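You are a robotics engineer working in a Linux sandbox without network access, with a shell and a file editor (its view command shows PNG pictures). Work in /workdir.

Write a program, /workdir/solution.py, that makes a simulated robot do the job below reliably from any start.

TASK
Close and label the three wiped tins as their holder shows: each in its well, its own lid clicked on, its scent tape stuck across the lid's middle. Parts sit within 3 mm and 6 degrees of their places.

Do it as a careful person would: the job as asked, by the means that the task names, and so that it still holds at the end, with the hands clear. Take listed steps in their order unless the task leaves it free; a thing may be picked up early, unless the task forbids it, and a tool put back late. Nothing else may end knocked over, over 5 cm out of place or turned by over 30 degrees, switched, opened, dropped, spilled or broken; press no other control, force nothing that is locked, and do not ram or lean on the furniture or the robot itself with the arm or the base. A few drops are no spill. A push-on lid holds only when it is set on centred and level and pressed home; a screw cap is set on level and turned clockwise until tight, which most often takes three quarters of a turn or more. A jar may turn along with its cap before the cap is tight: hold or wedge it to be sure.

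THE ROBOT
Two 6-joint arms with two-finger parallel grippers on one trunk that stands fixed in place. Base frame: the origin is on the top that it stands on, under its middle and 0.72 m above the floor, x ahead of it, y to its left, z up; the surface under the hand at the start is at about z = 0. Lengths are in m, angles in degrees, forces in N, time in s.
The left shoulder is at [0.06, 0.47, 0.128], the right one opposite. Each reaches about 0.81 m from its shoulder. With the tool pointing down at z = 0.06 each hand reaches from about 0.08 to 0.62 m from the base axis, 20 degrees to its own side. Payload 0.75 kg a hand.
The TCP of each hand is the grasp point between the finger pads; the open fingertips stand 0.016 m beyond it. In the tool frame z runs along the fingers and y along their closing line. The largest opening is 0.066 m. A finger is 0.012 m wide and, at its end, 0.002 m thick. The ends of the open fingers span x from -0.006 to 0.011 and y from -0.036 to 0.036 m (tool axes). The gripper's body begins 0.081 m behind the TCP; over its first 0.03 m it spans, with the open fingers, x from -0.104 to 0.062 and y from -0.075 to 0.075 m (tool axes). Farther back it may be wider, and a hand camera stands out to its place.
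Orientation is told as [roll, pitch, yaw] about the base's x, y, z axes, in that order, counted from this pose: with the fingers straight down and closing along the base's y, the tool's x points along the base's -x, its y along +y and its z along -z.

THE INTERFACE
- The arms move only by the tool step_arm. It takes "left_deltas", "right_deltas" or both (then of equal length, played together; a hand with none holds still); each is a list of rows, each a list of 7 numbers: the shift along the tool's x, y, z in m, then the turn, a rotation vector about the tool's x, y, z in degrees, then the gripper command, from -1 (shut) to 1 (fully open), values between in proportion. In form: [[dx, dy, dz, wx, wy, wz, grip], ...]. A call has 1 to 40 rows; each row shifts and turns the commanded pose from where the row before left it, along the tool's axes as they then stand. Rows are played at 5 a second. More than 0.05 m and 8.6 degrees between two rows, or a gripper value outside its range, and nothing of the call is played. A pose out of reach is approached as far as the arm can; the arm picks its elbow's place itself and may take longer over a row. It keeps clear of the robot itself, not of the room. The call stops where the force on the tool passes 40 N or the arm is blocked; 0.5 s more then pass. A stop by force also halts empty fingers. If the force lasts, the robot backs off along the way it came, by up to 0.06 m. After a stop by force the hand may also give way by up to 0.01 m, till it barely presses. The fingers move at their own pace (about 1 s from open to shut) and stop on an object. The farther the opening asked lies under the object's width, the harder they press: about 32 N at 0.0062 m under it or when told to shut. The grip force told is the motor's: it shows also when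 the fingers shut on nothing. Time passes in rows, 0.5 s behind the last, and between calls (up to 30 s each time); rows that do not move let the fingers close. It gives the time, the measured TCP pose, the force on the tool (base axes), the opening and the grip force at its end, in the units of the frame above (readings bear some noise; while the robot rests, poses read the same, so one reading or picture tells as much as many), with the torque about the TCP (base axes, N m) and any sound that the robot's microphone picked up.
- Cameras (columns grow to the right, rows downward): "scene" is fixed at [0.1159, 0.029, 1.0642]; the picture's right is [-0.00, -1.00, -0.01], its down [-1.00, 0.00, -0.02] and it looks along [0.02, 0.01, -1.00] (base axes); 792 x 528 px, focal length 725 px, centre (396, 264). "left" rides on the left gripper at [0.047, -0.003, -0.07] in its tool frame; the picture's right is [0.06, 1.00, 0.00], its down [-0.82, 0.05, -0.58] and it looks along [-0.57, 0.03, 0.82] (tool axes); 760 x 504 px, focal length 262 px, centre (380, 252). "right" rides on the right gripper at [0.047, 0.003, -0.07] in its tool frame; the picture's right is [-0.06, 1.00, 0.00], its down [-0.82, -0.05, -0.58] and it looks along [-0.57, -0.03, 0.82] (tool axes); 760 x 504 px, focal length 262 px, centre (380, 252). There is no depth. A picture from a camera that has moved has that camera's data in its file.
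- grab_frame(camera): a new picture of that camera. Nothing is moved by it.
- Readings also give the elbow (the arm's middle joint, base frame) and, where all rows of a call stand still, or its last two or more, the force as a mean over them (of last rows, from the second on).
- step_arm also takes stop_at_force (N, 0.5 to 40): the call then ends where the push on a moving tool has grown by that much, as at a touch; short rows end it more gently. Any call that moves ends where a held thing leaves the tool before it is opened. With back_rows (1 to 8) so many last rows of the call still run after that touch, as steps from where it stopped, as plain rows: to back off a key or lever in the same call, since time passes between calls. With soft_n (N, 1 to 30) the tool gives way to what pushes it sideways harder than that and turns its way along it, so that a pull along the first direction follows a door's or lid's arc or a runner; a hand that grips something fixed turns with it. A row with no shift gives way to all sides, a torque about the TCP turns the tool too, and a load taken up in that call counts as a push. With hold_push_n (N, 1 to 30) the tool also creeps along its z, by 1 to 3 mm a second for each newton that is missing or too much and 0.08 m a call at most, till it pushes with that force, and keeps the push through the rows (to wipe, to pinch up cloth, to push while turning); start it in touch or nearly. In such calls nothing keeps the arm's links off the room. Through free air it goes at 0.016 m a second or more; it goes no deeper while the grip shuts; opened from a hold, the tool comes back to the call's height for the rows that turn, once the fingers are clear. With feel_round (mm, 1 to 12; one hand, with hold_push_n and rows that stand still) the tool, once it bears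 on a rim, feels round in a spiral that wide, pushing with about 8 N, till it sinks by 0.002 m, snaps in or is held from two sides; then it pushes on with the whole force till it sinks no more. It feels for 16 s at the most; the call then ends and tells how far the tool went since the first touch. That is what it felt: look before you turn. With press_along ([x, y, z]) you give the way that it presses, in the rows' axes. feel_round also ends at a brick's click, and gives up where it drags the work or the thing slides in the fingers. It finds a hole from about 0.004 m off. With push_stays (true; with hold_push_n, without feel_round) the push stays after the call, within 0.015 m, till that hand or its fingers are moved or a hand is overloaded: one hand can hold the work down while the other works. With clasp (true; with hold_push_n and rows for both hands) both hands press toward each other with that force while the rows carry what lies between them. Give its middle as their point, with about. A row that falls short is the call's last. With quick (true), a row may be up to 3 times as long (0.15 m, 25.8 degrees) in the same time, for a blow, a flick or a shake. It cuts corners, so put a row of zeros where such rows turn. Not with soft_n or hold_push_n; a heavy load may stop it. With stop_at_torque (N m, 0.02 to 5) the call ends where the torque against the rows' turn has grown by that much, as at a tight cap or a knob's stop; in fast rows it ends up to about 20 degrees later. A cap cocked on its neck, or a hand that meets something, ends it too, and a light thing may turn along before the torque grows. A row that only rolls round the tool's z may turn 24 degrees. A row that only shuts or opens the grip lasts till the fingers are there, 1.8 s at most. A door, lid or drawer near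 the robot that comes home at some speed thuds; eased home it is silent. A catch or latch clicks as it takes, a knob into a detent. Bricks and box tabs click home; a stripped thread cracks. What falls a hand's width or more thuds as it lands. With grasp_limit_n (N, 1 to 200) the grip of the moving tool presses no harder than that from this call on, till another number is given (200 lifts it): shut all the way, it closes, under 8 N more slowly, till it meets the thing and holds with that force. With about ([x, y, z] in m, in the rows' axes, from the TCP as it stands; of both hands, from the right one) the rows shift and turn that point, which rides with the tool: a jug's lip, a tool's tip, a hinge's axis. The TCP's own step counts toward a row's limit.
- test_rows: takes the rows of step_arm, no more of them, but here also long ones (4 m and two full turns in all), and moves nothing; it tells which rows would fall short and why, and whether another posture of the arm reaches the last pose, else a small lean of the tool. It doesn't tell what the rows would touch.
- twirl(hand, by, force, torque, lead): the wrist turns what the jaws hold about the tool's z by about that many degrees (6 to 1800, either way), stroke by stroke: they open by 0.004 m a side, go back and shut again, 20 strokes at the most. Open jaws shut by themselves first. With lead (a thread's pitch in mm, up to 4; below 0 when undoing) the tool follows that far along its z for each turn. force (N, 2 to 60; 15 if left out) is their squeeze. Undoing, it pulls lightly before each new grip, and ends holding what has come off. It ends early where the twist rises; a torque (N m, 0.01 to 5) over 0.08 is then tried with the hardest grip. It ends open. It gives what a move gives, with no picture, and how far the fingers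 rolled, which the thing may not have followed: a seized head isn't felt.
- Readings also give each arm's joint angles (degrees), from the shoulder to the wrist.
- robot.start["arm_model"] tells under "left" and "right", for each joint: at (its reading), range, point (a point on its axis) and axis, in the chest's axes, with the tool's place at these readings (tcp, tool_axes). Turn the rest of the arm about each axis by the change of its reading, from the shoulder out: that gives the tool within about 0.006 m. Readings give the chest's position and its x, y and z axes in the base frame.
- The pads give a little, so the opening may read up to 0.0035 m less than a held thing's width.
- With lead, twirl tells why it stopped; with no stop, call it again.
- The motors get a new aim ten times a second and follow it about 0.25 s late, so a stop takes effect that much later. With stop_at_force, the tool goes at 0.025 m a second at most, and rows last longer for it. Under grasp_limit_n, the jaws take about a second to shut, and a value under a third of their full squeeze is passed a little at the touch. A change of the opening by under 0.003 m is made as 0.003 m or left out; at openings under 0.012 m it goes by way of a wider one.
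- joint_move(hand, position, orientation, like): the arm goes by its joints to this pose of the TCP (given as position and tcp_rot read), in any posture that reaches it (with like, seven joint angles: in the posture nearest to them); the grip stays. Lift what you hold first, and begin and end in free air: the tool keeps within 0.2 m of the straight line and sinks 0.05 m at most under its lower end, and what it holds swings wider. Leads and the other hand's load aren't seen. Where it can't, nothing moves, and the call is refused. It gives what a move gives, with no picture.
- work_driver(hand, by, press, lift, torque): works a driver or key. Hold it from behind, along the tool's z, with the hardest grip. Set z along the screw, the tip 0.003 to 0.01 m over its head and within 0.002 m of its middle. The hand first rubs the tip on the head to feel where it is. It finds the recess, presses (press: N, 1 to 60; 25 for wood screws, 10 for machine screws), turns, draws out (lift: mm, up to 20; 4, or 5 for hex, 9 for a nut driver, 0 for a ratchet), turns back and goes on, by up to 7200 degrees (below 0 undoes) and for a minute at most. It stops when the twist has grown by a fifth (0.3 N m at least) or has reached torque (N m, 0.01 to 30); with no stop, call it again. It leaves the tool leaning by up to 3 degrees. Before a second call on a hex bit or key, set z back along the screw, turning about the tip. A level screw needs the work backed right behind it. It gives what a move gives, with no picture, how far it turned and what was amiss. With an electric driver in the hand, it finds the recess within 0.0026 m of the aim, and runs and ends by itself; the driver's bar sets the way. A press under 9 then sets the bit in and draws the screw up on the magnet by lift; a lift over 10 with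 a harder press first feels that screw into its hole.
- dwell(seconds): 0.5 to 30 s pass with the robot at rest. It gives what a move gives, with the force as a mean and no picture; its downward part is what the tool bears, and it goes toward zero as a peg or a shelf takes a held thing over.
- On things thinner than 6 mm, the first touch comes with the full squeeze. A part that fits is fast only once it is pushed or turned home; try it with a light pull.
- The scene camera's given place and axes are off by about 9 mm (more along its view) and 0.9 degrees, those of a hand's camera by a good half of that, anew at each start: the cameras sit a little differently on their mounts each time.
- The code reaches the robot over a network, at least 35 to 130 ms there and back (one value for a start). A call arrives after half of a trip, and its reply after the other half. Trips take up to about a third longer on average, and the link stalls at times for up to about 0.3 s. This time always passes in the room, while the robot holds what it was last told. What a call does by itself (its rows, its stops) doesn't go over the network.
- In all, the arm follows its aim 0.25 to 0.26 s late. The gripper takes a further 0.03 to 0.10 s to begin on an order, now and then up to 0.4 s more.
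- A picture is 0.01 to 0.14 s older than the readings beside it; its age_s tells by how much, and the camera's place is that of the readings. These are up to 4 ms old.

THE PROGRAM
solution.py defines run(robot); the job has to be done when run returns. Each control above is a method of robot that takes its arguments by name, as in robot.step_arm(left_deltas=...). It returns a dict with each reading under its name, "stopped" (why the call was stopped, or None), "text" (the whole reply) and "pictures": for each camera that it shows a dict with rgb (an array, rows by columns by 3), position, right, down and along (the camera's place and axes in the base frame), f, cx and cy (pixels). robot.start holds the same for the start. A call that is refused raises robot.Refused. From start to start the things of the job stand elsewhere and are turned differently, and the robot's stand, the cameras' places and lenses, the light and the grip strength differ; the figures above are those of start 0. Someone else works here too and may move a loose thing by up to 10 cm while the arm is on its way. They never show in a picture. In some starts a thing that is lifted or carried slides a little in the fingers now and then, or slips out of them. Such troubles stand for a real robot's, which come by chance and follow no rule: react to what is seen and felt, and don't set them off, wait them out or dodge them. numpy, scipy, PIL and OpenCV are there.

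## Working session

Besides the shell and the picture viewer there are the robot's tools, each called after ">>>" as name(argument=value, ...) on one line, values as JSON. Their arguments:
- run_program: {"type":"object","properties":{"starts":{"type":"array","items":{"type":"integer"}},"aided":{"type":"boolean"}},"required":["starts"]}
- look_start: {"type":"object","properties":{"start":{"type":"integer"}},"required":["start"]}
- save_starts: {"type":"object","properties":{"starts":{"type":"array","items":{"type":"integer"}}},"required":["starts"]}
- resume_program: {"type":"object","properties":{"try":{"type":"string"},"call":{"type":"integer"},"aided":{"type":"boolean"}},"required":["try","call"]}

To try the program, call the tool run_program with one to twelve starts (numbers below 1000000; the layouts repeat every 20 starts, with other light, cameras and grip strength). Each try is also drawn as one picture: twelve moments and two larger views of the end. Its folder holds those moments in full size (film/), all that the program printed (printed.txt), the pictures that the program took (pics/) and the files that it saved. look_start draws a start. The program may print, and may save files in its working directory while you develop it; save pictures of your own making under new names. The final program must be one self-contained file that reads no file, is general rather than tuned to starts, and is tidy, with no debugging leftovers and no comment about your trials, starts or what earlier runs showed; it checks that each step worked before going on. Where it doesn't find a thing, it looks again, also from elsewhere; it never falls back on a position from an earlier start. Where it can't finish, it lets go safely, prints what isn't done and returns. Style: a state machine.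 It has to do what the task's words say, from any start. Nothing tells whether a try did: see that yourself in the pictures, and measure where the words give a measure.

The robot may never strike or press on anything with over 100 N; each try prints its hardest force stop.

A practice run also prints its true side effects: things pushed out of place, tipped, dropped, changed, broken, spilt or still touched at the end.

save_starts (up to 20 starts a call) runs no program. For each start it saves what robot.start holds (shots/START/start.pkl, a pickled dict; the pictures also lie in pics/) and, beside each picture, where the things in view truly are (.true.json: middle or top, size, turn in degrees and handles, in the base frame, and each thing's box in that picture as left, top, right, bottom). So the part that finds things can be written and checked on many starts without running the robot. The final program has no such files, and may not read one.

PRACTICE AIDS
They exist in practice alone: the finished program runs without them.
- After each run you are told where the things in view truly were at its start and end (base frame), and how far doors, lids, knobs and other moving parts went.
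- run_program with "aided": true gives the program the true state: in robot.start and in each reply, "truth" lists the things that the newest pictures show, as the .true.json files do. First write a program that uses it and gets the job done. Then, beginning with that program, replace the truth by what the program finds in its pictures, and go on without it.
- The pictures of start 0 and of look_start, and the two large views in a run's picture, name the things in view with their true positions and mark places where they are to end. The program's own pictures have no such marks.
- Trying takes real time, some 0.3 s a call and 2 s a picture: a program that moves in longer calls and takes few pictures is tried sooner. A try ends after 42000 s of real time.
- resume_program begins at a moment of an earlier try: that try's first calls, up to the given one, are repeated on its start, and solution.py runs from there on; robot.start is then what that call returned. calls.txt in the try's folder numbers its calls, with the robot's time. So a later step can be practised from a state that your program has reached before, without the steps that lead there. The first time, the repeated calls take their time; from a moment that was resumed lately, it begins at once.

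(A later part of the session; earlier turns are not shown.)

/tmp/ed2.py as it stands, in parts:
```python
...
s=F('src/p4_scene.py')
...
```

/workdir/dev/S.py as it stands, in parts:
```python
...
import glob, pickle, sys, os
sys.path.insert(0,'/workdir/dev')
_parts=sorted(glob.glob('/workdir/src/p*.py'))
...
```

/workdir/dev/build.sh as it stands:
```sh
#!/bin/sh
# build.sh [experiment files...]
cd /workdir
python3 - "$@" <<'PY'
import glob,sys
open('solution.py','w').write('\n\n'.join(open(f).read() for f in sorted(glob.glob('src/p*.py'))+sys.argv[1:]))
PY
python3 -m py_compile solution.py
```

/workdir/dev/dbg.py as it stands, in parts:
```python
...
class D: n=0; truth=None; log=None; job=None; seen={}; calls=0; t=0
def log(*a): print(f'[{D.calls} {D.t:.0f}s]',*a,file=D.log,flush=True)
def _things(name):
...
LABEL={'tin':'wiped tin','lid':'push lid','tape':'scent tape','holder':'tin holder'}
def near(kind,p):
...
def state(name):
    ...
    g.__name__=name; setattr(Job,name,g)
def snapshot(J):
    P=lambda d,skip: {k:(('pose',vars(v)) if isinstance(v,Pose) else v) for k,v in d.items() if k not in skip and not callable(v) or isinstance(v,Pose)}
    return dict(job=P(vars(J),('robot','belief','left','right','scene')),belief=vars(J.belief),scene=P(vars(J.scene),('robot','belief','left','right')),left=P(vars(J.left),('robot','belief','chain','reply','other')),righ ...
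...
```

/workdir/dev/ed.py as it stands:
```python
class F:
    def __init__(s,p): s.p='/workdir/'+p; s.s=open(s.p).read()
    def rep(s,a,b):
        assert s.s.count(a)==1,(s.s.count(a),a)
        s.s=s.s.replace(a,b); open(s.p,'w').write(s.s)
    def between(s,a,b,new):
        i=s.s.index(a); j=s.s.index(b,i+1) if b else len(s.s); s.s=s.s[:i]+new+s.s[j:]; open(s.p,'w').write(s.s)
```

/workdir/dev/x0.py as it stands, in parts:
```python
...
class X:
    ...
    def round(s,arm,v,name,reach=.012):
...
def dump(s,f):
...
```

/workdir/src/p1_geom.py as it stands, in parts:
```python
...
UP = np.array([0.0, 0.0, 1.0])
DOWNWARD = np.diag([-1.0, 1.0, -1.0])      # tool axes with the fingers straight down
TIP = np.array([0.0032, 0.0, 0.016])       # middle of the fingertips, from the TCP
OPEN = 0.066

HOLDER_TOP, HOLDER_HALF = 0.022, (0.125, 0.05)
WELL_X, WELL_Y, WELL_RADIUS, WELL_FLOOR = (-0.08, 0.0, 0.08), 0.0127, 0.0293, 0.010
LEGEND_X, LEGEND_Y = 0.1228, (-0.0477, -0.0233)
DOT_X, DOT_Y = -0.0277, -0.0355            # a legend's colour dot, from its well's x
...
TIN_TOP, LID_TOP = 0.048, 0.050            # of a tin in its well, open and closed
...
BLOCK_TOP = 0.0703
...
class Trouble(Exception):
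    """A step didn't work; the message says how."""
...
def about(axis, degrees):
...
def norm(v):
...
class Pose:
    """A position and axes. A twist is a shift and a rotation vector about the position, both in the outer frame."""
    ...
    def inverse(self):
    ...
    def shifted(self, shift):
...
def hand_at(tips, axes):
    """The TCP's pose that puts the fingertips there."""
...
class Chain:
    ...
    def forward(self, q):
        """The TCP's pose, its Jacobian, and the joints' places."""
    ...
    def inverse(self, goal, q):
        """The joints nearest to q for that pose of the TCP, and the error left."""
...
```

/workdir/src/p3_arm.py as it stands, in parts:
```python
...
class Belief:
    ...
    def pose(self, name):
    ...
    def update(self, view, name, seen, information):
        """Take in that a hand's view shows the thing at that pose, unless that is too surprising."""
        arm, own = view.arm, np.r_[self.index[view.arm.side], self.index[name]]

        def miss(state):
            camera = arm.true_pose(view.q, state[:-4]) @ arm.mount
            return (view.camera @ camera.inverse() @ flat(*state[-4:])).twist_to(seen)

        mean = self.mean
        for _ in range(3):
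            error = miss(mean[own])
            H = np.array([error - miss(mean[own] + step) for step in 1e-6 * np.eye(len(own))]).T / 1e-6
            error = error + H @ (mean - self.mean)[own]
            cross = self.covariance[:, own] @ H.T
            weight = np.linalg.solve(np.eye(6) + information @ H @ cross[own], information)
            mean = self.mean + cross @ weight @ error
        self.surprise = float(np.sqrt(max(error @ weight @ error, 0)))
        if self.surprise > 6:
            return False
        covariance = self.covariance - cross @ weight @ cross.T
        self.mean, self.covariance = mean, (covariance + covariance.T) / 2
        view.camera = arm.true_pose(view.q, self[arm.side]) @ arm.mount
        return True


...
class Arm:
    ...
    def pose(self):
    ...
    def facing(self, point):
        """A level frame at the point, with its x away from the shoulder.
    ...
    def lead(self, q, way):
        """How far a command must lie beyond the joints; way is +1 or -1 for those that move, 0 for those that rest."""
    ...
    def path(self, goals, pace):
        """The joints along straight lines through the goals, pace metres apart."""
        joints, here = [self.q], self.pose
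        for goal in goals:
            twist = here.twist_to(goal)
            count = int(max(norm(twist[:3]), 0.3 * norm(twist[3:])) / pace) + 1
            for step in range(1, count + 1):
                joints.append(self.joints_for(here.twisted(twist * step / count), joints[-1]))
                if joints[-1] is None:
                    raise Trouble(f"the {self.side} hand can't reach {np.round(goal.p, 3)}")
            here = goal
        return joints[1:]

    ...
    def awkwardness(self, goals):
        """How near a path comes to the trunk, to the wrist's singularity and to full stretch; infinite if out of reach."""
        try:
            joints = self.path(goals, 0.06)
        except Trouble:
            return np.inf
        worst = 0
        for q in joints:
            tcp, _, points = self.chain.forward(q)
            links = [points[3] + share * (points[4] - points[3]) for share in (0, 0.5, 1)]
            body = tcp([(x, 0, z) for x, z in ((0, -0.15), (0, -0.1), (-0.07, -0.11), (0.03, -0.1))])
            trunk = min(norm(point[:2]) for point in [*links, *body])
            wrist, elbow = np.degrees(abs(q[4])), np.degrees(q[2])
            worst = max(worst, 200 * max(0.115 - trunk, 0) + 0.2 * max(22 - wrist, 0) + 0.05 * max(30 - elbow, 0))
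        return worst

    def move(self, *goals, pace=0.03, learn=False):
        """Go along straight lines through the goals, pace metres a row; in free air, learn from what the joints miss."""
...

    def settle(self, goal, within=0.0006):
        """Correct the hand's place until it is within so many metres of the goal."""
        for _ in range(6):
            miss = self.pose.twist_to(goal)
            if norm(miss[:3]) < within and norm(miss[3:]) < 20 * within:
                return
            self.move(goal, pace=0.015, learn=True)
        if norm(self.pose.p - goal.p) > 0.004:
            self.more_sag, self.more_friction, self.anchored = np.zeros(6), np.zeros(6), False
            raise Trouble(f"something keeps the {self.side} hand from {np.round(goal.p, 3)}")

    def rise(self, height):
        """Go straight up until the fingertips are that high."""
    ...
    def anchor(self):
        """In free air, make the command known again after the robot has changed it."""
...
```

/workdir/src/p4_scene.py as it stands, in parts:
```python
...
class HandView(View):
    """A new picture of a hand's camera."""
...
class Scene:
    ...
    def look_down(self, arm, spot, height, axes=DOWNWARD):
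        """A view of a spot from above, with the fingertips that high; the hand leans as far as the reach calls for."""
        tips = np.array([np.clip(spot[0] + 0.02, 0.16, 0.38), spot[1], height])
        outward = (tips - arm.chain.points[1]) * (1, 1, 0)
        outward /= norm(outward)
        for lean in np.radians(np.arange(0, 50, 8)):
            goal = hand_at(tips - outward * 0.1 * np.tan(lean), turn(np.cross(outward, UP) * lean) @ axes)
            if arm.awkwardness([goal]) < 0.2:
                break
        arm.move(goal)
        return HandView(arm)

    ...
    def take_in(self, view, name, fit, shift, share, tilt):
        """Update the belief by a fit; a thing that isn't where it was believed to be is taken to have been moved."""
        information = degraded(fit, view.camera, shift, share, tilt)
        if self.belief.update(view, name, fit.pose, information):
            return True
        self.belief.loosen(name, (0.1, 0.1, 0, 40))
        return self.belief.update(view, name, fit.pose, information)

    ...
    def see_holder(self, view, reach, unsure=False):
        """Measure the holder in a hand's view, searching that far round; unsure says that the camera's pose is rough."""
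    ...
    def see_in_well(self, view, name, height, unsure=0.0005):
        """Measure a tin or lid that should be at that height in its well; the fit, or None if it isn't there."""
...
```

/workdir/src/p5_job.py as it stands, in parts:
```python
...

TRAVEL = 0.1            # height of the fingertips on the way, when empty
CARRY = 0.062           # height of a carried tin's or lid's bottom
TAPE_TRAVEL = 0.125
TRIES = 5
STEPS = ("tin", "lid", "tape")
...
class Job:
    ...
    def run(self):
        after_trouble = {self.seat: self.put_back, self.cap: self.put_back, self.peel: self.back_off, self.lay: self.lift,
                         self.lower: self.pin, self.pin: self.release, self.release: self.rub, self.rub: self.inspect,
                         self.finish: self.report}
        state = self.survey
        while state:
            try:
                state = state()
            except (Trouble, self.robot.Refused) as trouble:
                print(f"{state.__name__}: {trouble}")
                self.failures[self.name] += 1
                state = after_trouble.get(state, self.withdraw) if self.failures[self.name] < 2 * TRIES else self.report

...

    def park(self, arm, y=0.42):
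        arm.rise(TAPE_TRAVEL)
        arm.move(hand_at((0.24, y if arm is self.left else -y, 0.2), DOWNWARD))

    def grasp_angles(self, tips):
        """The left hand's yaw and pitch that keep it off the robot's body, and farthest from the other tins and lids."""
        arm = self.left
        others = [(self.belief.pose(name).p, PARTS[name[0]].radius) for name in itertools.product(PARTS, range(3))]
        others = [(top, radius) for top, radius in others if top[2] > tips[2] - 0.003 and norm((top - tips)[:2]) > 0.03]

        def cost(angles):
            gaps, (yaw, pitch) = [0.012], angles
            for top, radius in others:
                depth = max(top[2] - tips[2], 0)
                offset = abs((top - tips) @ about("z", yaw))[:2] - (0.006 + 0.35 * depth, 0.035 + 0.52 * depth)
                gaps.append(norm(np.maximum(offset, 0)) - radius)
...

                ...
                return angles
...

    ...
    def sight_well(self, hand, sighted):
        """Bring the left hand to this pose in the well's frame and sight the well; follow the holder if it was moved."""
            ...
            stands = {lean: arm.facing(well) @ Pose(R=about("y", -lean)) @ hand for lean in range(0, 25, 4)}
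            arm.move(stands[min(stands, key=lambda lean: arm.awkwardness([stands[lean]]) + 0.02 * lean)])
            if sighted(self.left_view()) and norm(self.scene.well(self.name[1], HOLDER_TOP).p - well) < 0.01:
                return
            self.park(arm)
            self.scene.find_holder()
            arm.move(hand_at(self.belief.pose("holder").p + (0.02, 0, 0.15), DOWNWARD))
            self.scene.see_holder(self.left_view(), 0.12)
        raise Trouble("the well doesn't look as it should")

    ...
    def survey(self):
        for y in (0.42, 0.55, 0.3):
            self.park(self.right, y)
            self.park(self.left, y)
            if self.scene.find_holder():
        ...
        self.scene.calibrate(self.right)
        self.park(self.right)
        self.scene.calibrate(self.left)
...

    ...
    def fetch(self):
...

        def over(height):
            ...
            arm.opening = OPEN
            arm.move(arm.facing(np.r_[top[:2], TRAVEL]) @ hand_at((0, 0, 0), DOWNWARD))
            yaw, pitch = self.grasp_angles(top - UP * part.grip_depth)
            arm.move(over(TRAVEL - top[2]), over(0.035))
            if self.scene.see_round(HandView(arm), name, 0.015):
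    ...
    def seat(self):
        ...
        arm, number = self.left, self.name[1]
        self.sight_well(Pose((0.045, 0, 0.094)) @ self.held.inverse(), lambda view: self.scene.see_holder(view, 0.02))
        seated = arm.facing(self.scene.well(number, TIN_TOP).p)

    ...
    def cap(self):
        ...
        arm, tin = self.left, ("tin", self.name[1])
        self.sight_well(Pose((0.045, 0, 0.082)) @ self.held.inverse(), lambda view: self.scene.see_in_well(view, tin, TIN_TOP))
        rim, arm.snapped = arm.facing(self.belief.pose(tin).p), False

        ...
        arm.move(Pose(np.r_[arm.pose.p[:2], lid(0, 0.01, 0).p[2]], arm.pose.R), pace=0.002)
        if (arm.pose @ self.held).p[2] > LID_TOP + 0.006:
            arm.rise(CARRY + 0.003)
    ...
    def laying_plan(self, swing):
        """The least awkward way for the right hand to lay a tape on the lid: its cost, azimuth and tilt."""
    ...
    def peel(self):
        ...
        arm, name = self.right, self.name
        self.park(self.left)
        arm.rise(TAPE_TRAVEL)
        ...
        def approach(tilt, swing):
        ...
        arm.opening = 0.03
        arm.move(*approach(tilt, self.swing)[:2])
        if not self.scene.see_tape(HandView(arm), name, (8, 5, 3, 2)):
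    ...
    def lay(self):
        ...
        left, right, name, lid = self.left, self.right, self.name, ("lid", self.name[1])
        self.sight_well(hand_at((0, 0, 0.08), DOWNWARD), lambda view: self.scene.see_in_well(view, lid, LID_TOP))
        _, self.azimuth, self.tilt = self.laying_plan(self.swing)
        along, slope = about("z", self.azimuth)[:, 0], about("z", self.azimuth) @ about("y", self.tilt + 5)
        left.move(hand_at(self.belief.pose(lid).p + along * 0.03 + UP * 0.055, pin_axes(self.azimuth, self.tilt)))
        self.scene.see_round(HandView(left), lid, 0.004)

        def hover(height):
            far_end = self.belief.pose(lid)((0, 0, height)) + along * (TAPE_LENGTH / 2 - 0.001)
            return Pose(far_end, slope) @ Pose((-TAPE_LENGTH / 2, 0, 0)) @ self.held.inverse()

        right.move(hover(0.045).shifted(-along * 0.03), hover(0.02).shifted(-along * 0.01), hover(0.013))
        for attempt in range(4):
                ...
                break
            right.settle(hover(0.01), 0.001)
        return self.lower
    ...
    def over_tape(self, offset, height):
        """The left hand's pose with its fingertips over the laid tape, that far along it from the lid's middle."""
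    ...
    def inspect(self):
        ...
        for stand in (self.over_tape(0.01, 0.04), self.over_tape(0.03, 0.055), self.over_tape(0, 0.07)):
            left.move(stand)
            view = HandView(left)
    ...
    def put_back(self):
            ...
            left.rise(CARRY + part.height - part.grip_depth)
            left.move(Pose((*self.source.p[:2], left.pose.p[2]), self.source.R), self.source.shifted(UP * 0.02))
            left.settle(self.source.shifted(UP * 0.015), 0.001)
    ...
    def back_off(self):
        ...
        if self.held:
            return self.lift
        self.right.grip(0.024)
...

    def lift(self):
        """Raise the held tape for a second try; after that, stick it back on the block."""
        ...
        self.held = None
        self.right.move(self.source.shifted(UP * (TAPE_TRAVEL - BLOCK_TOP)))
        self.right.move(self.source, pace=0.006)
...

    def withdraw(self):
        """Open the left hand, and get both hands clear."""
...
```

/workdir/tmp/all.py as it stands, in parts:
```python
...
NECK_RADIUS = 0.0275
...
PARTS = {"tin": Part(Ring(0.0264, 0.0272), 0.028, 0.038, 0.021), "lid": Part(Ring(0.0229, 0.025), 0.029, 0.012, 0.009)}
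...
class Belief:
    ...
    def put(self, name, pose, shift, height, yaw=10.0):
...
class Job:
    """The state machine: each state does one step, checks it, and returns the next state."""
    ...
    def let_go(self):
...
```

View /workdir/tmp/v.png

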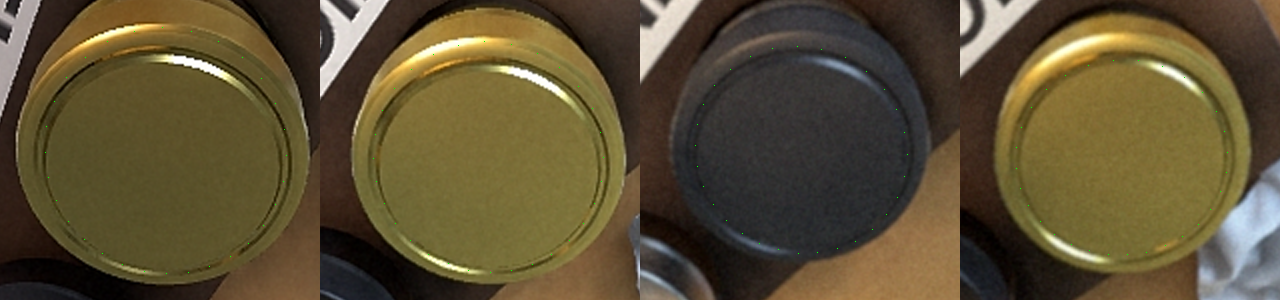

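```bash
cd /workdir && cat > /tmp/e3.py <<'EOF'
import sys; sys.path.insert(0,'/workdir/dev')
from ed import F
f=F('src/p3_arm.py')
f.rep('0.05 * max(30 - elbow, 0)','0.05 * max(42 - elbow, 0)')
f.rep('''    def settle(self, goal, within=0.0006):''','''    def travel(self, *goals):
        """Move through free air, and check the arrival: the robot may cut a command short to keep clear of itself."""
        for _ in range(2):
            self.move(*goals)
            if norm(self.pose.p - goals[-1].p) < 0.01:
                return
            self.aim, goals = self.q + self.lead(self.q, 0), goals[-1:]
            self.anchor()
        raise Trouble(f"the {self.side} hand doesn't get to {np.round(goals[0].p, 2)}")

    def park(self, out=0.42):
        """Go to the side, turning the hand the way that the wrist's limits allow."""
        self.rise(CLEAR)
        goal = hand_at((0.24, out if self.side == "left" else -out, 0.2), DOWNWARD)
        halfway = self.chain.forward((self.q + self.chain.inverse(goal, self.chain.rest)[0]) / 2)[0]
        self.travel(Pose((self.pose.p + goal.p) / 2, halfway.R), goal)

    def settle(self, goal, within=0.0006):''')
f.rep('if norm(self.pose.p - goal.p) > 0.004:','if norm(self.pose.p - goal.p) > 8 * within:')
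f.rep('{np.round(goal.p, 3)}")\n            here','{goal.p.round(2).tolist()}")\n            here')
f.rep('{np.round(goal.p, 3)}','{goal.p.round(2).tolist()}')
f.rep('{np.round(goals[0].p, 2)}','{goals[0].p.round(2).tolist()}')
f=F('src/p1_geom.py')
f.rep('OPEN = 0.066\n','''OPEN = 0.066
TRAVEL = 0.1                               # height of the left fingertips on the way, when empty
CLEAR = 0.125                              # height of the fingertips that clears the block too
CARRY = 0.062                              # height of a carried tin's or lid's bottom
''')
f=F('src/p4_scene.py')
f.rep('        arm.move(goal)\n        return HandView','        arm.travel(goal)\n        return HandView')
f=F('src/p5_job.py')
f.between('TRAVEL = 0.1 ','TRIES = 5','')
f.between('    def park(self, arm','    def grasp_angles','')
f.s=f.s.replace('TAPE_TRAVEL','CLEAR').replace('self.park(self.left)','self.left.park()').replace('self.park(self.right)','self.right.park()').replace('self.park(arm)','arm.park()').replace('self.park(self.right, y)','self.right.park(out)').replace('self.park(self.left, y)','self.left.park(out)')
f.rep('for y in (0.42, 0.55, 0.3)','for out in (0.42, 0.55, 0.3)')
f.rep('arm.move(stands[','arm.travel(stands[')
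f.rep('arm.move(hand_at(self.belief.pose("holder").p','arm.travel(hand_at(self.belief.pose("holder").p')
f.rep('arm.move(arm.facing(np.r_','arm.travel(arm.facing(np.r_')
f.rep('arm.move(over(TRAVEL - top[2]), over(0.035))','arm.travel(over(TRAVEL - top[2]), over(0.035))')
f.rep('arm.move(*approach(','arm.travel(*approach(')
f.rep('left.move(stand)','left.travel(stand)')
f.rep('left.move(Pose((*self.source.p[:2]','left.travel(Pose((*self.source.p[:2]')
f.rep('self.right.move(self.source.shifted(UP','self.right.travel(self.source.shifted(UP')
f.between('''        self.sight_well(hand_at((0, 0, 0.08), DOWNWARD)''','''        def hover(height):''','''        _, self.azimuth, self.tilt = self.laying_plan(self.swing)
        along, slope = about("z", self.azimuth)[:, 0], about("z", self.azimuth) @ about("y", self.tilt + 5)
        left.travel(self.over_tape(0.03, 0.055))
        if not self.scene.see_in_well(HandView(left), lid, LID_TOP):
            raise Trouble("the lid isn't where it was")

''')
f.rep('right.move(hover(0.045)','right.travel(hover(0.045)')
f.rep('right.settle(hover(0.01), 0.001)','right.settle(hover(0.01), 0.0015)')
f.between('    def lift(self):','    def withdraw(self):','''    def stand_by(self):
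        """Take the held tape aside and sight the lid anew; after the second try, stick the tape back on the block."""
        left, right, lid = self.left, self.right, ("lid", self.name[1])
        right.rise(CLEAR)
        left.park()
        over_block = self.source.shifted(UP * (CLEAR - BLOCK_TOP))
        if self.failures[self.name] in (1, 3):
            right.travel(Pose((0.28, self.belief.pose(lid).p[1] - 0.27, over_block.p[2]), over_block.R))
            self.sight_well(hand_at((0, 0, 0.08), DOWNWARD), lambda view: self.scene.see_in_well(view, lid, LID_TOP))
            return self.lay
        self.held = None
        right.travel(over_block)
        right.move(self.source, pace=0.006)
        return self.back_off

''')
f.rep('self.lay: self.lift,','self.lay: self.stand_by,')
f.rep('return self.lift','return self.stand_by')
f.rep('''self.finish: self.report}''','''self.stand_by: self.stand_by, self.finish: self.report}''')
# the tin may have left its well
f.rep('''        self.sight_well(Pose((0.045, 0, 0.082)) @ self.held.inverse(), lambda view: self.scene.see_in_well(view, tin, TIN_TOP))
''','''        if not self.sight_well(Pose((0.045, 0, 0.082)) @ self.held.inverse(), lambda view: self.scene.see_in_well(view, tin, TIN_TOP)):
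            self.done.discard(tin)
            raise Trouble("the tin isn't in its well")
''')
f.rep('''        self.sight_well(Pose((0.045, 0, 0.094)) @ self.held.inverse(), lambda view: self.scene.see_holder(view, 0.02))
''','''        if not self.sight_well(Pose((0.045, 0, 0.094)) @ self.held.inverse(), lambda view: self.scene.see_holder(view, 0.02)):
            raise Trouble("the well isn't to be seen")
''')
f.rep('''< 0.01:
                return
''','''< 0.01:
                return True
''')
f.rep('''        raise Trouble("the well doesn't look as it should")''','''        return False''')
f.rep('> LID_TOP + 0.006:','> LID_TOP + 0.009:')
f=F('dev/dbg.py')
f.rep("'lift'","'stand_by'")
f.rep("def snapshot(J):","""def peek(name):
    f=getattr(Job,name)
    def g(s):
        r=f(s); HandView(s.left); p=s.belief['lid',s.name[1]][:3]; log('  peek',name,near('tape',p),near('lid',p),near('tin',p)); return r
    g.__name__=name; setattr(Job,name,g)
peek('lower'); peek('release')
def snapshot(J):""")
EOF
python3 /tmp/e3.py; dev/build.sh; grep -n "park" src/p5_job.py; cd dev; python3 V.py 033_start5 2 1 100 0 660 330 $(awk '/456 578s\] view/{print $4}' ../runs/033_start5/log.txt) 46; sed -n 312,335p ../runs/033_start5/log.txt | cut -c1-170
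```

```text
85:            arm.park()
107:            self.right.park(out)
108:            self.left.park(out)
114:        self.right.park()
272:        self.left.park()
276:            arm.park()
427:        left.park()
449:        self.right.park()
450:        self.left.park()
[427 535s]   bent h 8.7 guess [-0.2 -1.2  0. ] seen [-0.1 -1.   0. ] yaw -2.1 q 0.73
[429 537s] == pin ('tape', 1)
[430 540s]   grip left 0 0.0 26.0 [291.9 184.4 104.4]
[433 544s] == release ('tape', 1)
[436 550s] == rub ('tape', 1)
[447 566s] == inspect ('tape', 1)
[450 568s] view 93 inspect
[450 568s]   track [-0.1  0.3 -0.1  0.1  0.   0. ] q 0.61 (array([274.9, 159.4,  51.3]), 0, 60) T[272. 157.  51.] z[0.05, 0.051] tilt0 yaw60.0 lid [275.5 158.1  50. ] T[2
[450 568s] == peel ('tape', 2)
[456 578s] view 94 peel
[456 578s]   tape ('tape', 2) False q 0.49 [0.17, 0.06, 0.26]
[456 578s] TROUBLE peel the tape isn't where it was
[456 578s] == back_off ('tape', 2)
[457 579s]   grip right 0.024 0.0239 0.0 [200.2 -88.5 118.4]
[457 579s] == withdraw ('tape', 2)
[458 581s]   grip left 0.066 0.0654 0.0 [240.4 421.8 199.7]
[459 582s] == peel ('tape', 2)
[464 591s] view 95 peel_find_tapes
[464 591s]   upd ('tape', 2) True surprise 0.6 [229.3 -81.3  70.3] T[227. -83.  70.] z[0.069, 0.071] tilt0 yaw15.0
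[466 597s] view 96 peel
[466 597s]   upd ('tape', 2) True surprise 0.5 [229.5 -81.3  70.3] T[227. -83.  70.] z[0.069, 0.071] tilt0 yaw15.0
[466 597s]   tape ('tape', 2) True q 0.88 [0.29, 0.43, 0.95]
[468 599s] view 97 peel
[468 599s]   upd ('tape', 2) True surprise 1.2 [229.2 -81.4  70.3] T[227. -83.  70.] z[0.069, 0.071] tilt0 yaw15.0
```

View /workdir/tmp/v.png

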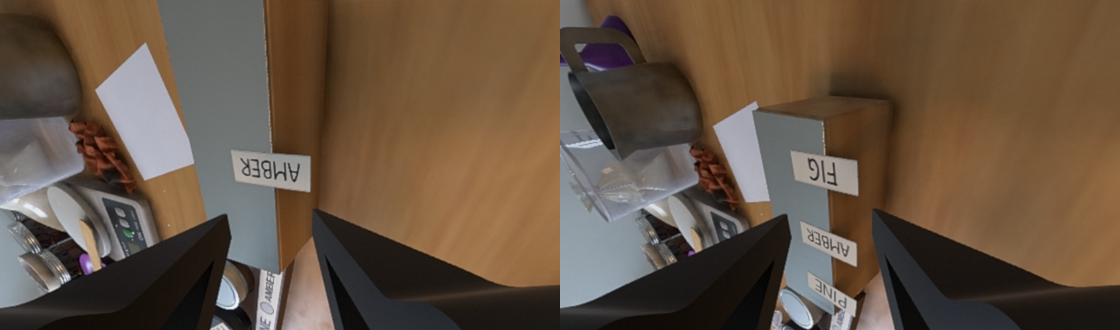

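```bash
cd /workdir && cat > dev/e21.py <<'EOF'
import random
D.loops=collections.Counter(); D.trials=[]
def tr(kind,p):
    T=_things(LABEL[kind])
    return min(T,key=lambda t:norm((np.array(t['centre'])-p)[:2])) if T else None
def cap(self):
    arm, tin = self.left, ("tin", self.name[1])
    if not self.sight_well(Pose((0.045, 0, 0.082)) @ self.held.inverse(), lambda view: self.scene.see_in_well(view, tin, TIN_TOP)):
        self.done.discard(tin)
        raise Trouble("the tin isn't in its well")
    rim, arm.snapped = arm.facing(self.belief.pose(tin).p), False
    rnd=random.Random(int(D.t*1000)+D.calls)
    P=dict(tilt=rnd.choice((13,17)),depth=rnd.uniform(.002,.0065),push=rnd.uniform(.0005,.004),back=rnd.choice((0,1)),lat=rnd.uniform(-.001,.001),n=self.name[1])
    P['ez']=(arm.pose@self.held).p[2]-tr('lid',arm.pose.p)['centre'][2]-.006
    def lid(push, depth, tilt):
        near_edge = rim @ Pose((push - NECK_RADIUS, P['lat'], -depth), about("y", -tilt))
        return near_edge @ Pose((NECK_RADIUS, 0, PARTS["lid"].height)) @ self.held.inverse()
    def where(): return (rim.inverse()@arm.pose@self.held)((-NECK_RADIUS,0,-.012))+(NECK_RADIUS,0,0)
    def see(k):
        HandView(arm); l,t=tr('lid',rim.p),tr('tin',rim.p); P[k]=(l,t)
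    T,d,p=P['tilt'],P['depth'],P['push']
    arm.move(lid(-0.006, -0.014, T), lid(-0.006, -0.003, T), pace=0.015)
    arm.settle(lid(-0.006, -0.002, T), 0.0007)
    arm.move(lid(-0.005, d, T), pace=0.003); P['w1']=where()
    arm.move(lid(p, d, T), pace=0.002); P['w2']=where()
    arm.move(lid(p, d, 0), pace=0.008); P['w3']=where(); see('level')
    if P['back']: arm.move(lid(min(p,.0006), d, 0), pace=0.002)
    else: arm.move(arm.pose)
    P['w4']=where()
    arm.move(Pose(np.r_[arm.pose.p[:2], lid(0, 0.01, 0).p[2]], arm.pose.R), pace=0.002); P['w5']=where()
    if (arm.pose @ self.held).p[2] > LID_TOP + 0.009:
        P['end']=None; D.trials.append(P); pickle.dump(D.trials,open('trials.pkl','wb'))
        arm.rise(CARRY + 0.003)
        log('AGAIN high'); return self.cap
    self.let_go()
    arm.rise(0.075)
    see('end'); D.trials.append(P); pickle.dump(D.trials,open('trials.pkl','wb')); log('TRIAL',{k:v for k,v in P.items() if k not in('level','end')},P['end'][0]['tilt'],P['end'][0]['centre'])
    D.loops[self.name]+=1; self.failures[self.name]=0
    if D.loops[self.name]>=14: return self.press
    self.belief.put(self.name,Pose(rim.p+UP*.003),.002,.002)
    return self.fetch
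Job.cap=cap; state('cap')
Job.peel=lambda s: s.finish
EOF
dev/build.sh dev/dbg.py dev/e21.py
```

```text
(no output)
```

>>> run_program(starts=[38,22,26,30,28,29], aided=true)

```text
start 38: the program ran to its end; ended at 1666 s after 1514 calls; force stops 0; side effects: none; picture: runs/034_start38/film.png
truly, at the start (base frame, m): tin holder middle [0.265, 0.175, 0.011], turned -92.0 degrees; wiped tin middle [0.338, 0.45, 0.023], turned -90.0 degrees; scent tape middle [0.223, -0.115, 0.07], turned -3.0 degrees; wiped tin middle [0.338, 0.374, 0.023], turned -90.0 degrees; scent tape middle [0.232, -0.02, 0.07], turned -10.0 degrees; wiped tin middle [0.338, 0.526, 0.023], turned -90.0 degrees; scent tape middle [0.228, -0.067, 0.07], turned -5.0 degrees; push lid middle [0.258, 0.374, 0.01], turned -90.0 degrees; push lid middle [0.258, 0.526, 0.01], turned -90.0 degrees; push lid middle [0.258, 0.45, 0.01], turned -90.0 degrees; tape block middle [0.255, -0.07, 0.035], turned -96.0 degrees; paper tissue middle [0.415, -0.037, 0.0], its own corners [[0.343, -0.024, 0.0], [0.397, -0.108, 0.0], [0.487, -0.051, 0.0], [0.433, 0.033, 0.0]], 100% lying open; scale light button middle [0.462, 0.083, 0.024], slid to -0.0 (shut 0.0, open 0.001); scale tare button middle [0.46, 0.1, 0.024], slid to -0.0 (shut 0.0, open 0.001); scale power button middle [0.457, 0.117, 0.024], slid to -0.0 (shut 0.0, open 0.001); rag middle [0.5, 0.025, 0.009], its own corners [[0.454, 0.058, 0.005], [0.473, -0.006, 0.001], [0.539, -0.009, 0.005], [0.538, 0.057, 0.006]], 56% lying open
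truly, at the end (base frame, m): tin holder middle [0.277, 0.166, 0.011], turned -91.0 degrees; wiped tin middle [0.292, 0.244, 0.029], turned -85.0 degrees; scent tape middle [0.223, -0.115, 0.07], turned -3.0 degrees; wiped tin middle [0.291, 0.164, 0.029], turned -144.0 degrees; scent tape middle [0.232, -0.02, 0.07], turned -10.0 degrees; wiped tin middle [0.289, 0.085, 0.029], turned -137.0 degrees; scent tape middle [0.228, -0.067, 0.07], turned -5.0 degrees; push lid middle [0.292, 0.244, 0.044], turned -115.0 degrees; push lid middle [0.291, 0.164, 0.044], turned -100.0 degrees; push lid middle [0.289, 0.085, 0.044], turned 43.0 degrees; enamel tray middle [0.299, 0.451, 0.005], turned -90.0 degrees; fresh tissue middle [0.329, -0.35, 0.001], its own corners [[0.28, -0.295, 0.001], [0.27, -0.394, 0.0], [0.373, -0.405, 0.0], [0.382, -0.306, 0.0]], 100% lying open; crumpled tissue middle [0.359, 0.274, 0.009], its own corners [[0.337, 0.314, 0.006], [0.337, 0.249, 0.001], [0.382, 0.24, 0.0], [0.383, 0.296, 0.001]], 60% lying open; probe thermometer middle [0.501, 0.48, 0.009], turned 22.0 degrees; tin lid middle [0.455, 0.396, 0.006], turned -90.0 degrees; lighter middle [0.444, 0.318, 0.006], turned -60.0 degrees
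truly, parts that move: scale light button slides from 0 (shut) to 1 (open) mm: -0 at the start, -0 to -0 on the way, -0 at the end; scale tare button slides from 0 (shut) to 1 (open) mm: -0 at the start, -0 to -0 on the way, -0 at the end; scale power button slides from 0 (shut) to 1 (open) mm: -0 at the start, -0 to -0 on the way, -0 at the end; lighter button slides from 0 (shut) to 4 (open) mm: -0 at the start, -0 to -0 on the way, -0 at the end; thermometer power button slides from 0 (shut) to 1 (open) mm: -0 at the start, -0 to -0 on the way, -0 at the end; thermometer hold button slides from 0 (shut) to 1 (open) mm: -0 at the start, -0 to -0 on the way, -0 at the end
Not done: the tin for well 1 isn't labelled.
Not done: the tin for well 2 isn't labelled.
Not done: the tin for well 3 isn't labelled.

start 22: the program ran to its end; ended at 1837 s after 1700 calls; force stops 0; side effects: none; picture: runs/034_start22/film.png
truly, at the start (base frame, m): tin holder middle [0.217, 0.053, 0.011], turned -90.0 degrees; wiped tin middle [0.287, 0.345, 0.023], turned -92.0 degrees; scent tape middle [0.2, -0.24, 0.07], turned 17.0 degrees; wiped tin middle [0.284, 0.269, 0.023], turned -92.0 degrees; scent tape middle [0.176, -0.148, 0.07], turned 10.0 degrees; wiped tin middle [0.289, 0.421, 0.023], turned -92.0 degrees; scent tape middle [0.188, -0.194, 0.07], turned 15.0 degrees; push lid middle [0.204, 0.272, 0.01], turned -92.0 degrees; push lid middle [0.209, 0.424, 0.01], turned -92.0 degrees; push lid middle [0.207, 0.348, 0.01], turned -92.0 degrees; wooden stick middle [0.486, 0.178, 0.046], turned -148.0 degrees; lighter middle [0.394, 0.218, 0.006], turned -60.0 degrees; lighter button middle [0.417, 0.19, 0.006], slid to -0.0 (shut 0.0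, open 0.004); wooden stick middle [0.484, 0.103, 0.046], turned -108.0 degrees; plastic bowl middle [0.478, 0.175, 0.022], turned -90.0 degrees; crumpled tissue middle [0.305, 0.174, 0.009], its own corners [[0.278, 0.21, 0.006], [0.284, 0.147, 0.0], [0.332, 0.144, 0.0], [0.326, 0.199, 0.001]], 61% lying open
truly, at the end (base frame, m): tin holder middle [0.224, 0.04, 0.011], turned -91.0 degrees; wiped tin middle [0.238, 0.119, 0.029], turned -114.0 degrees; scent tape middle [0.2, -0.24, 0.07], turned 17.0 degrees; wiped tin middle [0.238, 0.04, 0.029], turned -156.0 degrees; scent tape middle [0.176, -0.148, 0.07], turned 10.0 degrees; wiped tin middle [0.237, -0.041, 0.029], turned -156.0 degrees; scent tape middle [0.188, -0.194, 0.07], turned 15.0 degrees; push lid middle [0.238, 0.119, 0.044], turned -21.0 degrees; push lid middle [0.238, 0.04, 0.044], turned 76.0 degrees; push lid middle [0.237, -0.041, 0.044], turned 10.0 degrees; fresh tissue middle [0.279, -0.45, 0.001], its own corners [[0.23, -0.395, 0.001], [0.22, -0.494, 0.0], [0.323, -0.505, 0.0], [0.332, -0.406, 0.0]], 100% lying open; enamel tray middle [0.247, 0.347, 0.005], turned -92.0 degrees; spoon middle [0.29, -0.335, 0.009], turned 6.0 degrees; tin lid middle [0.445, -0.45, 0.049], turned -50.0 degrees; probe thermometer middle [0.451, 0.38, 0.009], turned 22.0 degrees; empty tin middle [0.445, -0.45, 0.027], turned -50.0 degrees
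truly, parts that move: lighter button slides from 0 (shut) to 4 (open) mm: -0 at the start, -0 to -0 on the way, -0 at the end; thermometer power button slides from 0 (shut) to 1 (open) mm: -0 at the start, -0 to -0 on the way, -0 at the end; scale power button slides from 0 (shut) to 1 (open) mm: -0 at the start, -0 to -0 on the way, -0 at the end; scale tare button slides from 0 (shut) to 1 (open) mm: -0 at the start, -0 to -0 on the way, -0 at the end; scale light button slides from 0 (shut) to 1 (open) mm: -0 at the start, -0 to -0 on the way, -0 at the end; thermometer hold button slides from 0 (shut) to 1 (open) mm: -0 at the start, -0 to -0 on the way, -0 at the end
Not done: the tin for well 1 isn't labelled.
Not done: the tin for well 2 isn't labelled.
Not done: the tin for well 3 isn't labelled.

start 26: the program ran to its end; ended at 1723 s after 1549 calls; force stops 0; side effects: none; picture: runs/034_start26/film.png
truly, at the start (base frame, m): tin holder middle [0.256, 0.119, 0.011], turned -91.0 degrees; wiped tin middle [0.334, 0.402, 0.023], turned -85.0 degrees; scent tape middle [0.209, -0.175, 0.07], turned -21.0 degrees; wiped tin middle [0.341, 0.326, 0.023], turned -85.0 degrees; scent tape middle [0.248, -0.087, 0.07], turned -28.0 degrees; wiped tin middle [0.327, 0.478, 0.023], turned -85.0 degrees; scent tape middle [0.228, -0.131, 0.07], turned -23.0 degrees; push lid middle [0.261, 0.319, 0.01], turned -85.0 degrees; push lid middle [0.247, 0.47, 0.01], turned -85.0 degrees; push lid middle [0.254, 0.395, 0.01], turned -85.0 degrees; crumpled tissue middle [0.355, 0.224, 0.009], its own corners [[0.328, 0.26, 0.006], [0.334, 0.197, 0.0], [0.382, 0.194, 0.0], [0.376, 0.249, 0.001]], 61% lying open; tape block middle [0.253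, -0.142, 0.035], turned -114.0 degrees; paper tissue middle [0.415, -0.087, 0.0], its own corners [[0.343, -0.074, 0.0], [0.397, -0.158, 0.0], [0.487, -0.101, 0.0], [0.433, -0.017, 0.0]], 100% lying open; lighter middle [0.444, 0.268, 0.006], turned -60.0 degrees; lighter button middle [0.467, 0.24, 0.006], slid to -0.0 (shut 0.0, open 0.004); wooden stick middle [0.536, 0.228, 0.046], turned -148.0 degrees
truly, at the end (base frame, m): tin holder middle [0.264, 0.106, 0.011], turned -92.0 degrees; wiped tin middle [0.281, 0.184, 0.029], turned -85.0 degrees; scent tape middle [0.209, -0.175, 0.07], turned -21.0 degrees; wiped tin middle [0.278, 0.105, 0.029], turned -130.0 degrees; scent tape middle [0.248, -0.087, 0.07], turned -28.0 degrees; wiped tin middle [0.275, 0.026, 0.029], turned -131.0 degrees; scent tape middle [0.228, -0.131, 0.07], turned -23.0 degrees; push lid middle [0.281, 0.184, 0.044], turned 144.0 degrees; push lid middle [0.278, 0.105, 0.044], turned -124.0 degrees; push lid middle [0.275, 0.026, 0.044], turned 71.0 degrees; enamel tray middle [0.293, 0.395, 0.005], turned -85.0 degrees; fresh tissue middle [0.329, -0.4, 0.001], its own corners [[0.28, -0.345, 0.001], [0.27, -0.444, 0.0], [0.373, -0.455, 0.0], [0.382, -0.356, 0.0]], 100% lying open; spoon middle [0.34, -0.285, 0.009], turned 6.0 degrees; probe thermometer middle [0.501, 0.43, 0.009], turned 22.0 degrees; crumpled tissue middle [0.355, 0.224, 0.009], its own corners [[0.328, 0.26, 0.006], [0.334, 0.197, 0.0], [0.382, 0.194, 0.0], [0.376, 0.249, 0.001]], 61% lying open; tin lid middle [0.495, -0.4, 0.049], turned -50.0 degrees
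truly, parts that move: lighter button slides from 0 (shut) to 4 (open) mm: -0 at the start, -0 to -0 on the way, -0 at the end; scale power button slides from 0 (shut) to 1 (open) mm: -0 at the start, -0 to -0 on the way, -0 at the end; scale tare button slides from 0 (shut) to 1 (open) mm: -0 at the start, -0 to -0 on the way, -0 at the end; scale light button slides from 0 (shut) to 1 (open) mm: -0 at the start, -0 to -0 on the way, -0 at the end; thermometer power button slides from 0 (shut) to 1 (open) mm: -0 at the start, -0 to -0 on the way, -0 at the end; thermometer hold button slides from 0 (shut) to 1 (open) mm: -0 at the start, -0 to -0 on the way, -0 at the end
Not done: the tin for well 1 isn't labelled.
Not done: the tin for well 2 isn't labelled.
Not done: the tin for well 3 isn't labelled.

start 30: the program ran to its end; ended at 2047 s after 1747 calls; force stops 0; side effects: none; picture: runs/034_start30/film.png
truly, at the start (base frame, m): tin holder middle [0.256, 0.076, 0.011], turned 176.0 degrees; wiped tin middle [0.335, 0.409, 0.023], turned -97.0 degrees; scent tape middle [0.24, -0.177, 0.07], turned -10.0 degrees; wiped tin middle [0.326, 0.334, 0.023], turned -97.0 degrees; scent tape middle [0.261, -0.083, 0.07], turned -17.0 degrees; wiped tin middle [0.344, 0.485, 0.023], turned -97.0 degrees; scent tape middle [0.25, -0.13, 0.07], turned -12.0 degrees; push lid middle [0.246, 0.343, 0.01], turned -97.0 degrees; push lid middle [0.265, 0.494, 0.01], turned -97.0 degrees; push lid middle [0.256, 0.419, 0.01], turned -97.0 degrees; tape block middle [0.277, -0.136, 0.035], turned -103.0 degrees; crumpled tissue middle [0.355, 0.224, 0.009], its own corners [[0.328, 0.26, 0.006], [0.334, 0.197, 0.0], [0.382, 0.194, 0.0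], [0.376, 0.249, 0.001]], 61% lying open; paper tissue middle [0.415, -0.087, 0.0], its own corners [[0.343, -0.074, 0.0], [0.397, -0.158, 0.0], [0.487, -0.101, 0.0], [0.433, -0.017, 0.0]], 100% lying open; lighter middle [0.444, 0.268, 0.006], turned -60.0 degrees; lighter button middle [0.467, 0.24, 0.006], slid to -0.0 (shut 0.0, open 0.004); wooden stick middle [0.536, 0.228, 0.046], turned -148.0 degrees
truly, at the end (base frame, m): tin holder middle [0.266, 0.069, 0.011], turned 173.0 degrees; wiped tin middle [0.345, 0.046, 0.029], turned -102.0 degrees; scent tape middle [0.24, -0.177, 0.07], turned -10.0 degrees; wiped tin middle [0.265, 0.055, 0.029], turned -143.0 degrees; scent tape middle [0.261, -0.083, 0.07], turned -17.0 degrees; wiped tin middle [0.185, 0.064, 0.029], turned -164.0 degrees; scent tape middle [0.25, -0.13, 0.07], turned -12.0 degrees; push lid middle [0.345, 0.046, 0.044], turned 57.0 degrees; push lid middle [0.265, 0.055, 0.044], turned -61.0 degrees; push lid middle [0.185, 0.063, 0.045], turned 126.0 degrees; enamel tray middle [0.295, 0.414, 0.005], turned -97.0 degrees; fresh tissue middle [0.329, -0.4, 0.001], its own corners [[0.28, -0.345, 0.001], [0.27, -0.444, 0.0], [0.373, -0.455, 0.0], [0.382, -0.356, 0.0]], 100% lying open; spoon middle [0.34, -0.285, 0.009], turned 6.0 degrees; probe thermometer middle [0.501, 0.43, 0.009], turned 22.0 degrees; tin lid middle [0.495, -0.4, 0.049], turned -50.0 degrees; tin lid middle [0.455, 0.346, 0.006], turned -90.0 degrees
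truly, parts that move: lighter button slides from 0 (shut) to 4 (open) mm: -0 at the start, -0 to -0 on the way, -0 at the end; thermometer power button slides from 0 (shut) to 1 (open) mm: -0 at the start, -0 to -0 on the way, -0 at the end; scale light button slides from 0 (shut) to 1 (open) mm: -0 at the start, -0 to -0 on the way, -0 at the end; scale tare button slides from 0 (shut) to 1 (open) mm: -0 at the start, -0 to -0 on the way, -0 at the end; scale power button slides from 0 (shut) to 1 (open) mm: -0 at the start, -0 to -0 on the way, -0 at the end; thermometer hold button slides from 0 (shut) to 1 (open) mm: -0 at the start, -0 to -0 on the way, -0 at the end
Not done: the tin for well 1 isn't labelled.
Not done: the tin for well 2 isn't labelled.
Not done: the tin for well 3 isn't labelled.

start 28: the program ran to its end; ended at 2035 s after 1868 calls; force stops 0; side effects: none; picture: runs/034_start28/film.png
truly, at the start (base frame, m): tin holder middle [0.207, 0.065, 0.011], turned -88.0 degrees; wiped tin middle [0.294, 0.353, 0.023], turned -89.0 degrees; scent tape middle [0.209, -0.256, 0.07], turned 6.0 degrees; wiped tin middle [0.295, 0.277, 0.023], turned -89.0 degrees; scent tape middle [0.204, -0.16, 0.07], turned -1.0 degrees; wiped tin middle [0.293, 0.429, 0.023], turned -89.0 degrees; scent tape middle [0.206, -0.208, 0.07], turned 4.0 degrees; push lid middle [0.215, 0.276, 0.01], turned -89.0 degrees; push lid middle [0.213, 0.428, 0.01], turned -89.0 degrees; push lid middle [0.214, 0.352, 0.01], turned -89.0 degrees; crumpled tissue middle [0.305, 0.174, 0.009], its own corners [[0.278, 0.21, 0.006], [0.284, 0.147, 0.0], [0.332, 0.144, 0.0], [0.326, 0.199, 0.001]], 61% lying open; scale power button middle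 [0.407, 0.017, 0.024], slid to -0.0 (shut 0.0, open 0.001); wooden stick middle [0.484, 0.103, 0.046], turned -108.0 degrees; scale tare button middle [0.41, 0.0, 0.024], slid to -0.0 (shut 0.0, open 0.001); wooden stick middle [0.486, 0.178, 0.046], turned -148.0 degrees; scale light button middle [0.412, -0.017, 0.024], slid to -0.0 (shut 0.0, open 0.001)
truly, at the end (base frame, m): tin holder middle [0.21, 0.051, 0.011], turned -89.0 degrees; wiped tin middle [0.222, 0.131, 0.029], turned -114.0 degrees; scent tape middle [0.209, -0.256, 0.07], turned 6.0 degrees; wiped tin middle [0.222, 0.05, 0.029], turned -161.0 degrees; scent tape middle [0.204, -0.16, 0.07], turned -1.0 degrees; wiped tin middle [0.224, -0.03, 0.029], turned -157.0 degrees; scent tape middle [0.206, -0.208, 0.07], turned 4.0 degrees; push lid middle [0.222, 0.131, 0.044], turned 9.0 degrees; push lid middle [0.222, 0.05, 0.044], turned -68.0 degrees; push lid middle [0.224, -0.03, 0.044], turned 19.0 degrees; fresh tissue middle [0.279, -0.45, 0.001], its own corners [[0.23, -0.395, 0.001], [0.22, -0.494, 0.0], [0.323, -0.505, 0.0], [0.332, -0.406, 0.0]], 100% lying open; enamel tray middle [0.254, 0.352, 0.005], turned -89.0 degrees; spoon middle [0.29, -0.335, 0.009], turned 6.0 degrees; tin lid middle [0.445, -0.45, 0.049], turned -50.0 degrees; probe thermometer middle [0.451, 0.38, 0.009], turned 22.0 degrees; empty tin middle [0.445, -0.45, 0.027], turned -50.0 degrees
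truly, parts that move: scale power button slides from 0 (shut) to 1 (open) mm: -0 at the start, -0 to -0 on the way, -0 at the end; scale tare button slides from 0 (shut) to 1 (open) mm: -0 at the start, -0 to -0 on the way, -0 at the end; scale light button slides from 0 (shut) to 1 (open) mm: -0 at the start, -0 to -0 on the way, -0 at the end; thermometer power button slides from 0 (shut) to 1 (open) mm: -0 at the start, -0 to -0 on the way, -0 at the end; lighter button slides from 0 (shut) to 4 (open) mm: -0 at the start, -0 to -0 on the way, -0 at the end; thermometer hold button slides from 0 (shut) to 1 (open) mm: -0 at the start, -0 to -0 on the way, -0 at the end
Not done: the tin for well 1 isn't labelled.
Not done: the tin for well 2 isn't labelled.
Not done: the tin for well 3 isn't labelled.

start 29: the program ran to its end; ended at 1946 s after 1706 calls; force stops 0; side effects: none; picture: runs/034_start29/film.png
truly, at the start (base frame, m): tin holder middle [0.205, 0.083, 0.011], turned -89.0 degrees; wiped tin middle [0.295, 0.417, 0.023], turned -91.0 degrees; scent tape middle [0.194, -0.197, 0.07], turned 10.0 degrees; wiped tin middle [0.294, 0.341, 0.023], turned -91.0 degrees; scent tape middle [0.183, -0.102, 0.07], turned 3.0 degrees; wiped tin middle [0.297, 0.493, 0.023], turned -91.0 degrees; scent tape middle [0.188, -0.15, 0.07], turned 8.0 degrees; push lid middle [0.214, 0.343, 0.01], turned -91.0 degrees; push lid middle [0.217, 0.495, 0.01], turned -91.0 degrees; push lid middle [0.215, 0.419, 0.01], turned -91.0 degrees; wooden stick middle [0.486, 0.228, 0.046], turned -148.0 degrees; tin lid middle [0.471, 0.329, 0.031], turned -88.0 degrees; bottle cap middle [0.522, 0.304, 0.052], turned -105.0 degrees; lighter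 middle [0.394, 0.268, 0.006], turned -60.0 degrees; lighter button middle [0.417, 0.24, 0.006], slid to -0.0 (shut 0.0, open 0.004); plastic bowl middle [0.478, 0.225, 0.022], turned -90.0 degrees
truly, at the end (base frame, m): tin holder middle [0.21, 0.069, 0.011], turned -91.0 degrees; wiped tin middle [0.224, 0.148, 0.029], turned -111.0 degrees; scent tape middle [0.194, -0.197, 0.07], turned 10.0 degrees; wiped tin middle [0.223, 0.068, 0.029], turned -162.0 degrees; scent tape middle [0.183, -0.102, 0.07], turned 3.0 degrees; wiped tin middle [0.221, -0.012, 0.029], turned -153.0 degrees; scent tape middle [0.188, -0.15, 0.07], turned 8.0 degrees; push lid middle [0.224, 0.148, 0.044], turned -34.0 degrees; push lid middle [0.223, 0.068, 0.044], turned 30.0 degrees; push lid middle [0.221, -0.012, 0.044], turned -8.0 degrees; enamel tray middle [0.255, 0.418, 0.005], turned -91.0 degrees; fresh tissue middle [0.279, -0.4, 0.001], its own corners [[0.23, -0.345, 0.001], [0.22, -0.444, 0.0], [0.323, -0.455, 0.0], [0.332, -0.356, 0.0]], 100% lying open; probe thermometer middle [0.451, 0.43, 0.009], turned 22.0 degrees; tin lid middle [0.445, -0.4, 0.049], turned -50.0 degrees; spoon middle [0.29, -0.285, 0.009], turned 6.0 degrees; tin lid middle [0.405, 0.346, 0.006], turned -90.0 degrees
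truly, parts that move: lighter button slides from 0 (shut) to 4 (open) mm: -0 at the start, -0 to -0 on the way, -0 at the end; thermometer power button slides from 0 (shut) to 1 (open) mm: -0 at the start, -0 to -0 on the way, -0 at the end; scale tare button slides from 0 (shut) to 1 (open) mm: -0 at the start, -0 to -0 on the way, -0 at the end; scale light button slides from 0 (shut) to 1 (open) mm: -0 at the start, -0 to -0 on the way, -0 at the end; scale power button slides from 0 (shut) to 1 (open) mm: -0 at the start, -0 to -0 on the way, -0 at the end; thermometer hold button slides from 0 (shut) to 1 (open) mm: -0 at the start, -0 to -0 on the way, -0 at the end
fetch: the left hand was stopped: stopped in row 3 (left hand): the held thing left the tool; the commanded pose is now the measured one
Not done: the tin for well 1 isn't labelled.
Not done: the tin for well 2 isn't labelled.
Not done: the tin for well 3 isn't labelled.
```

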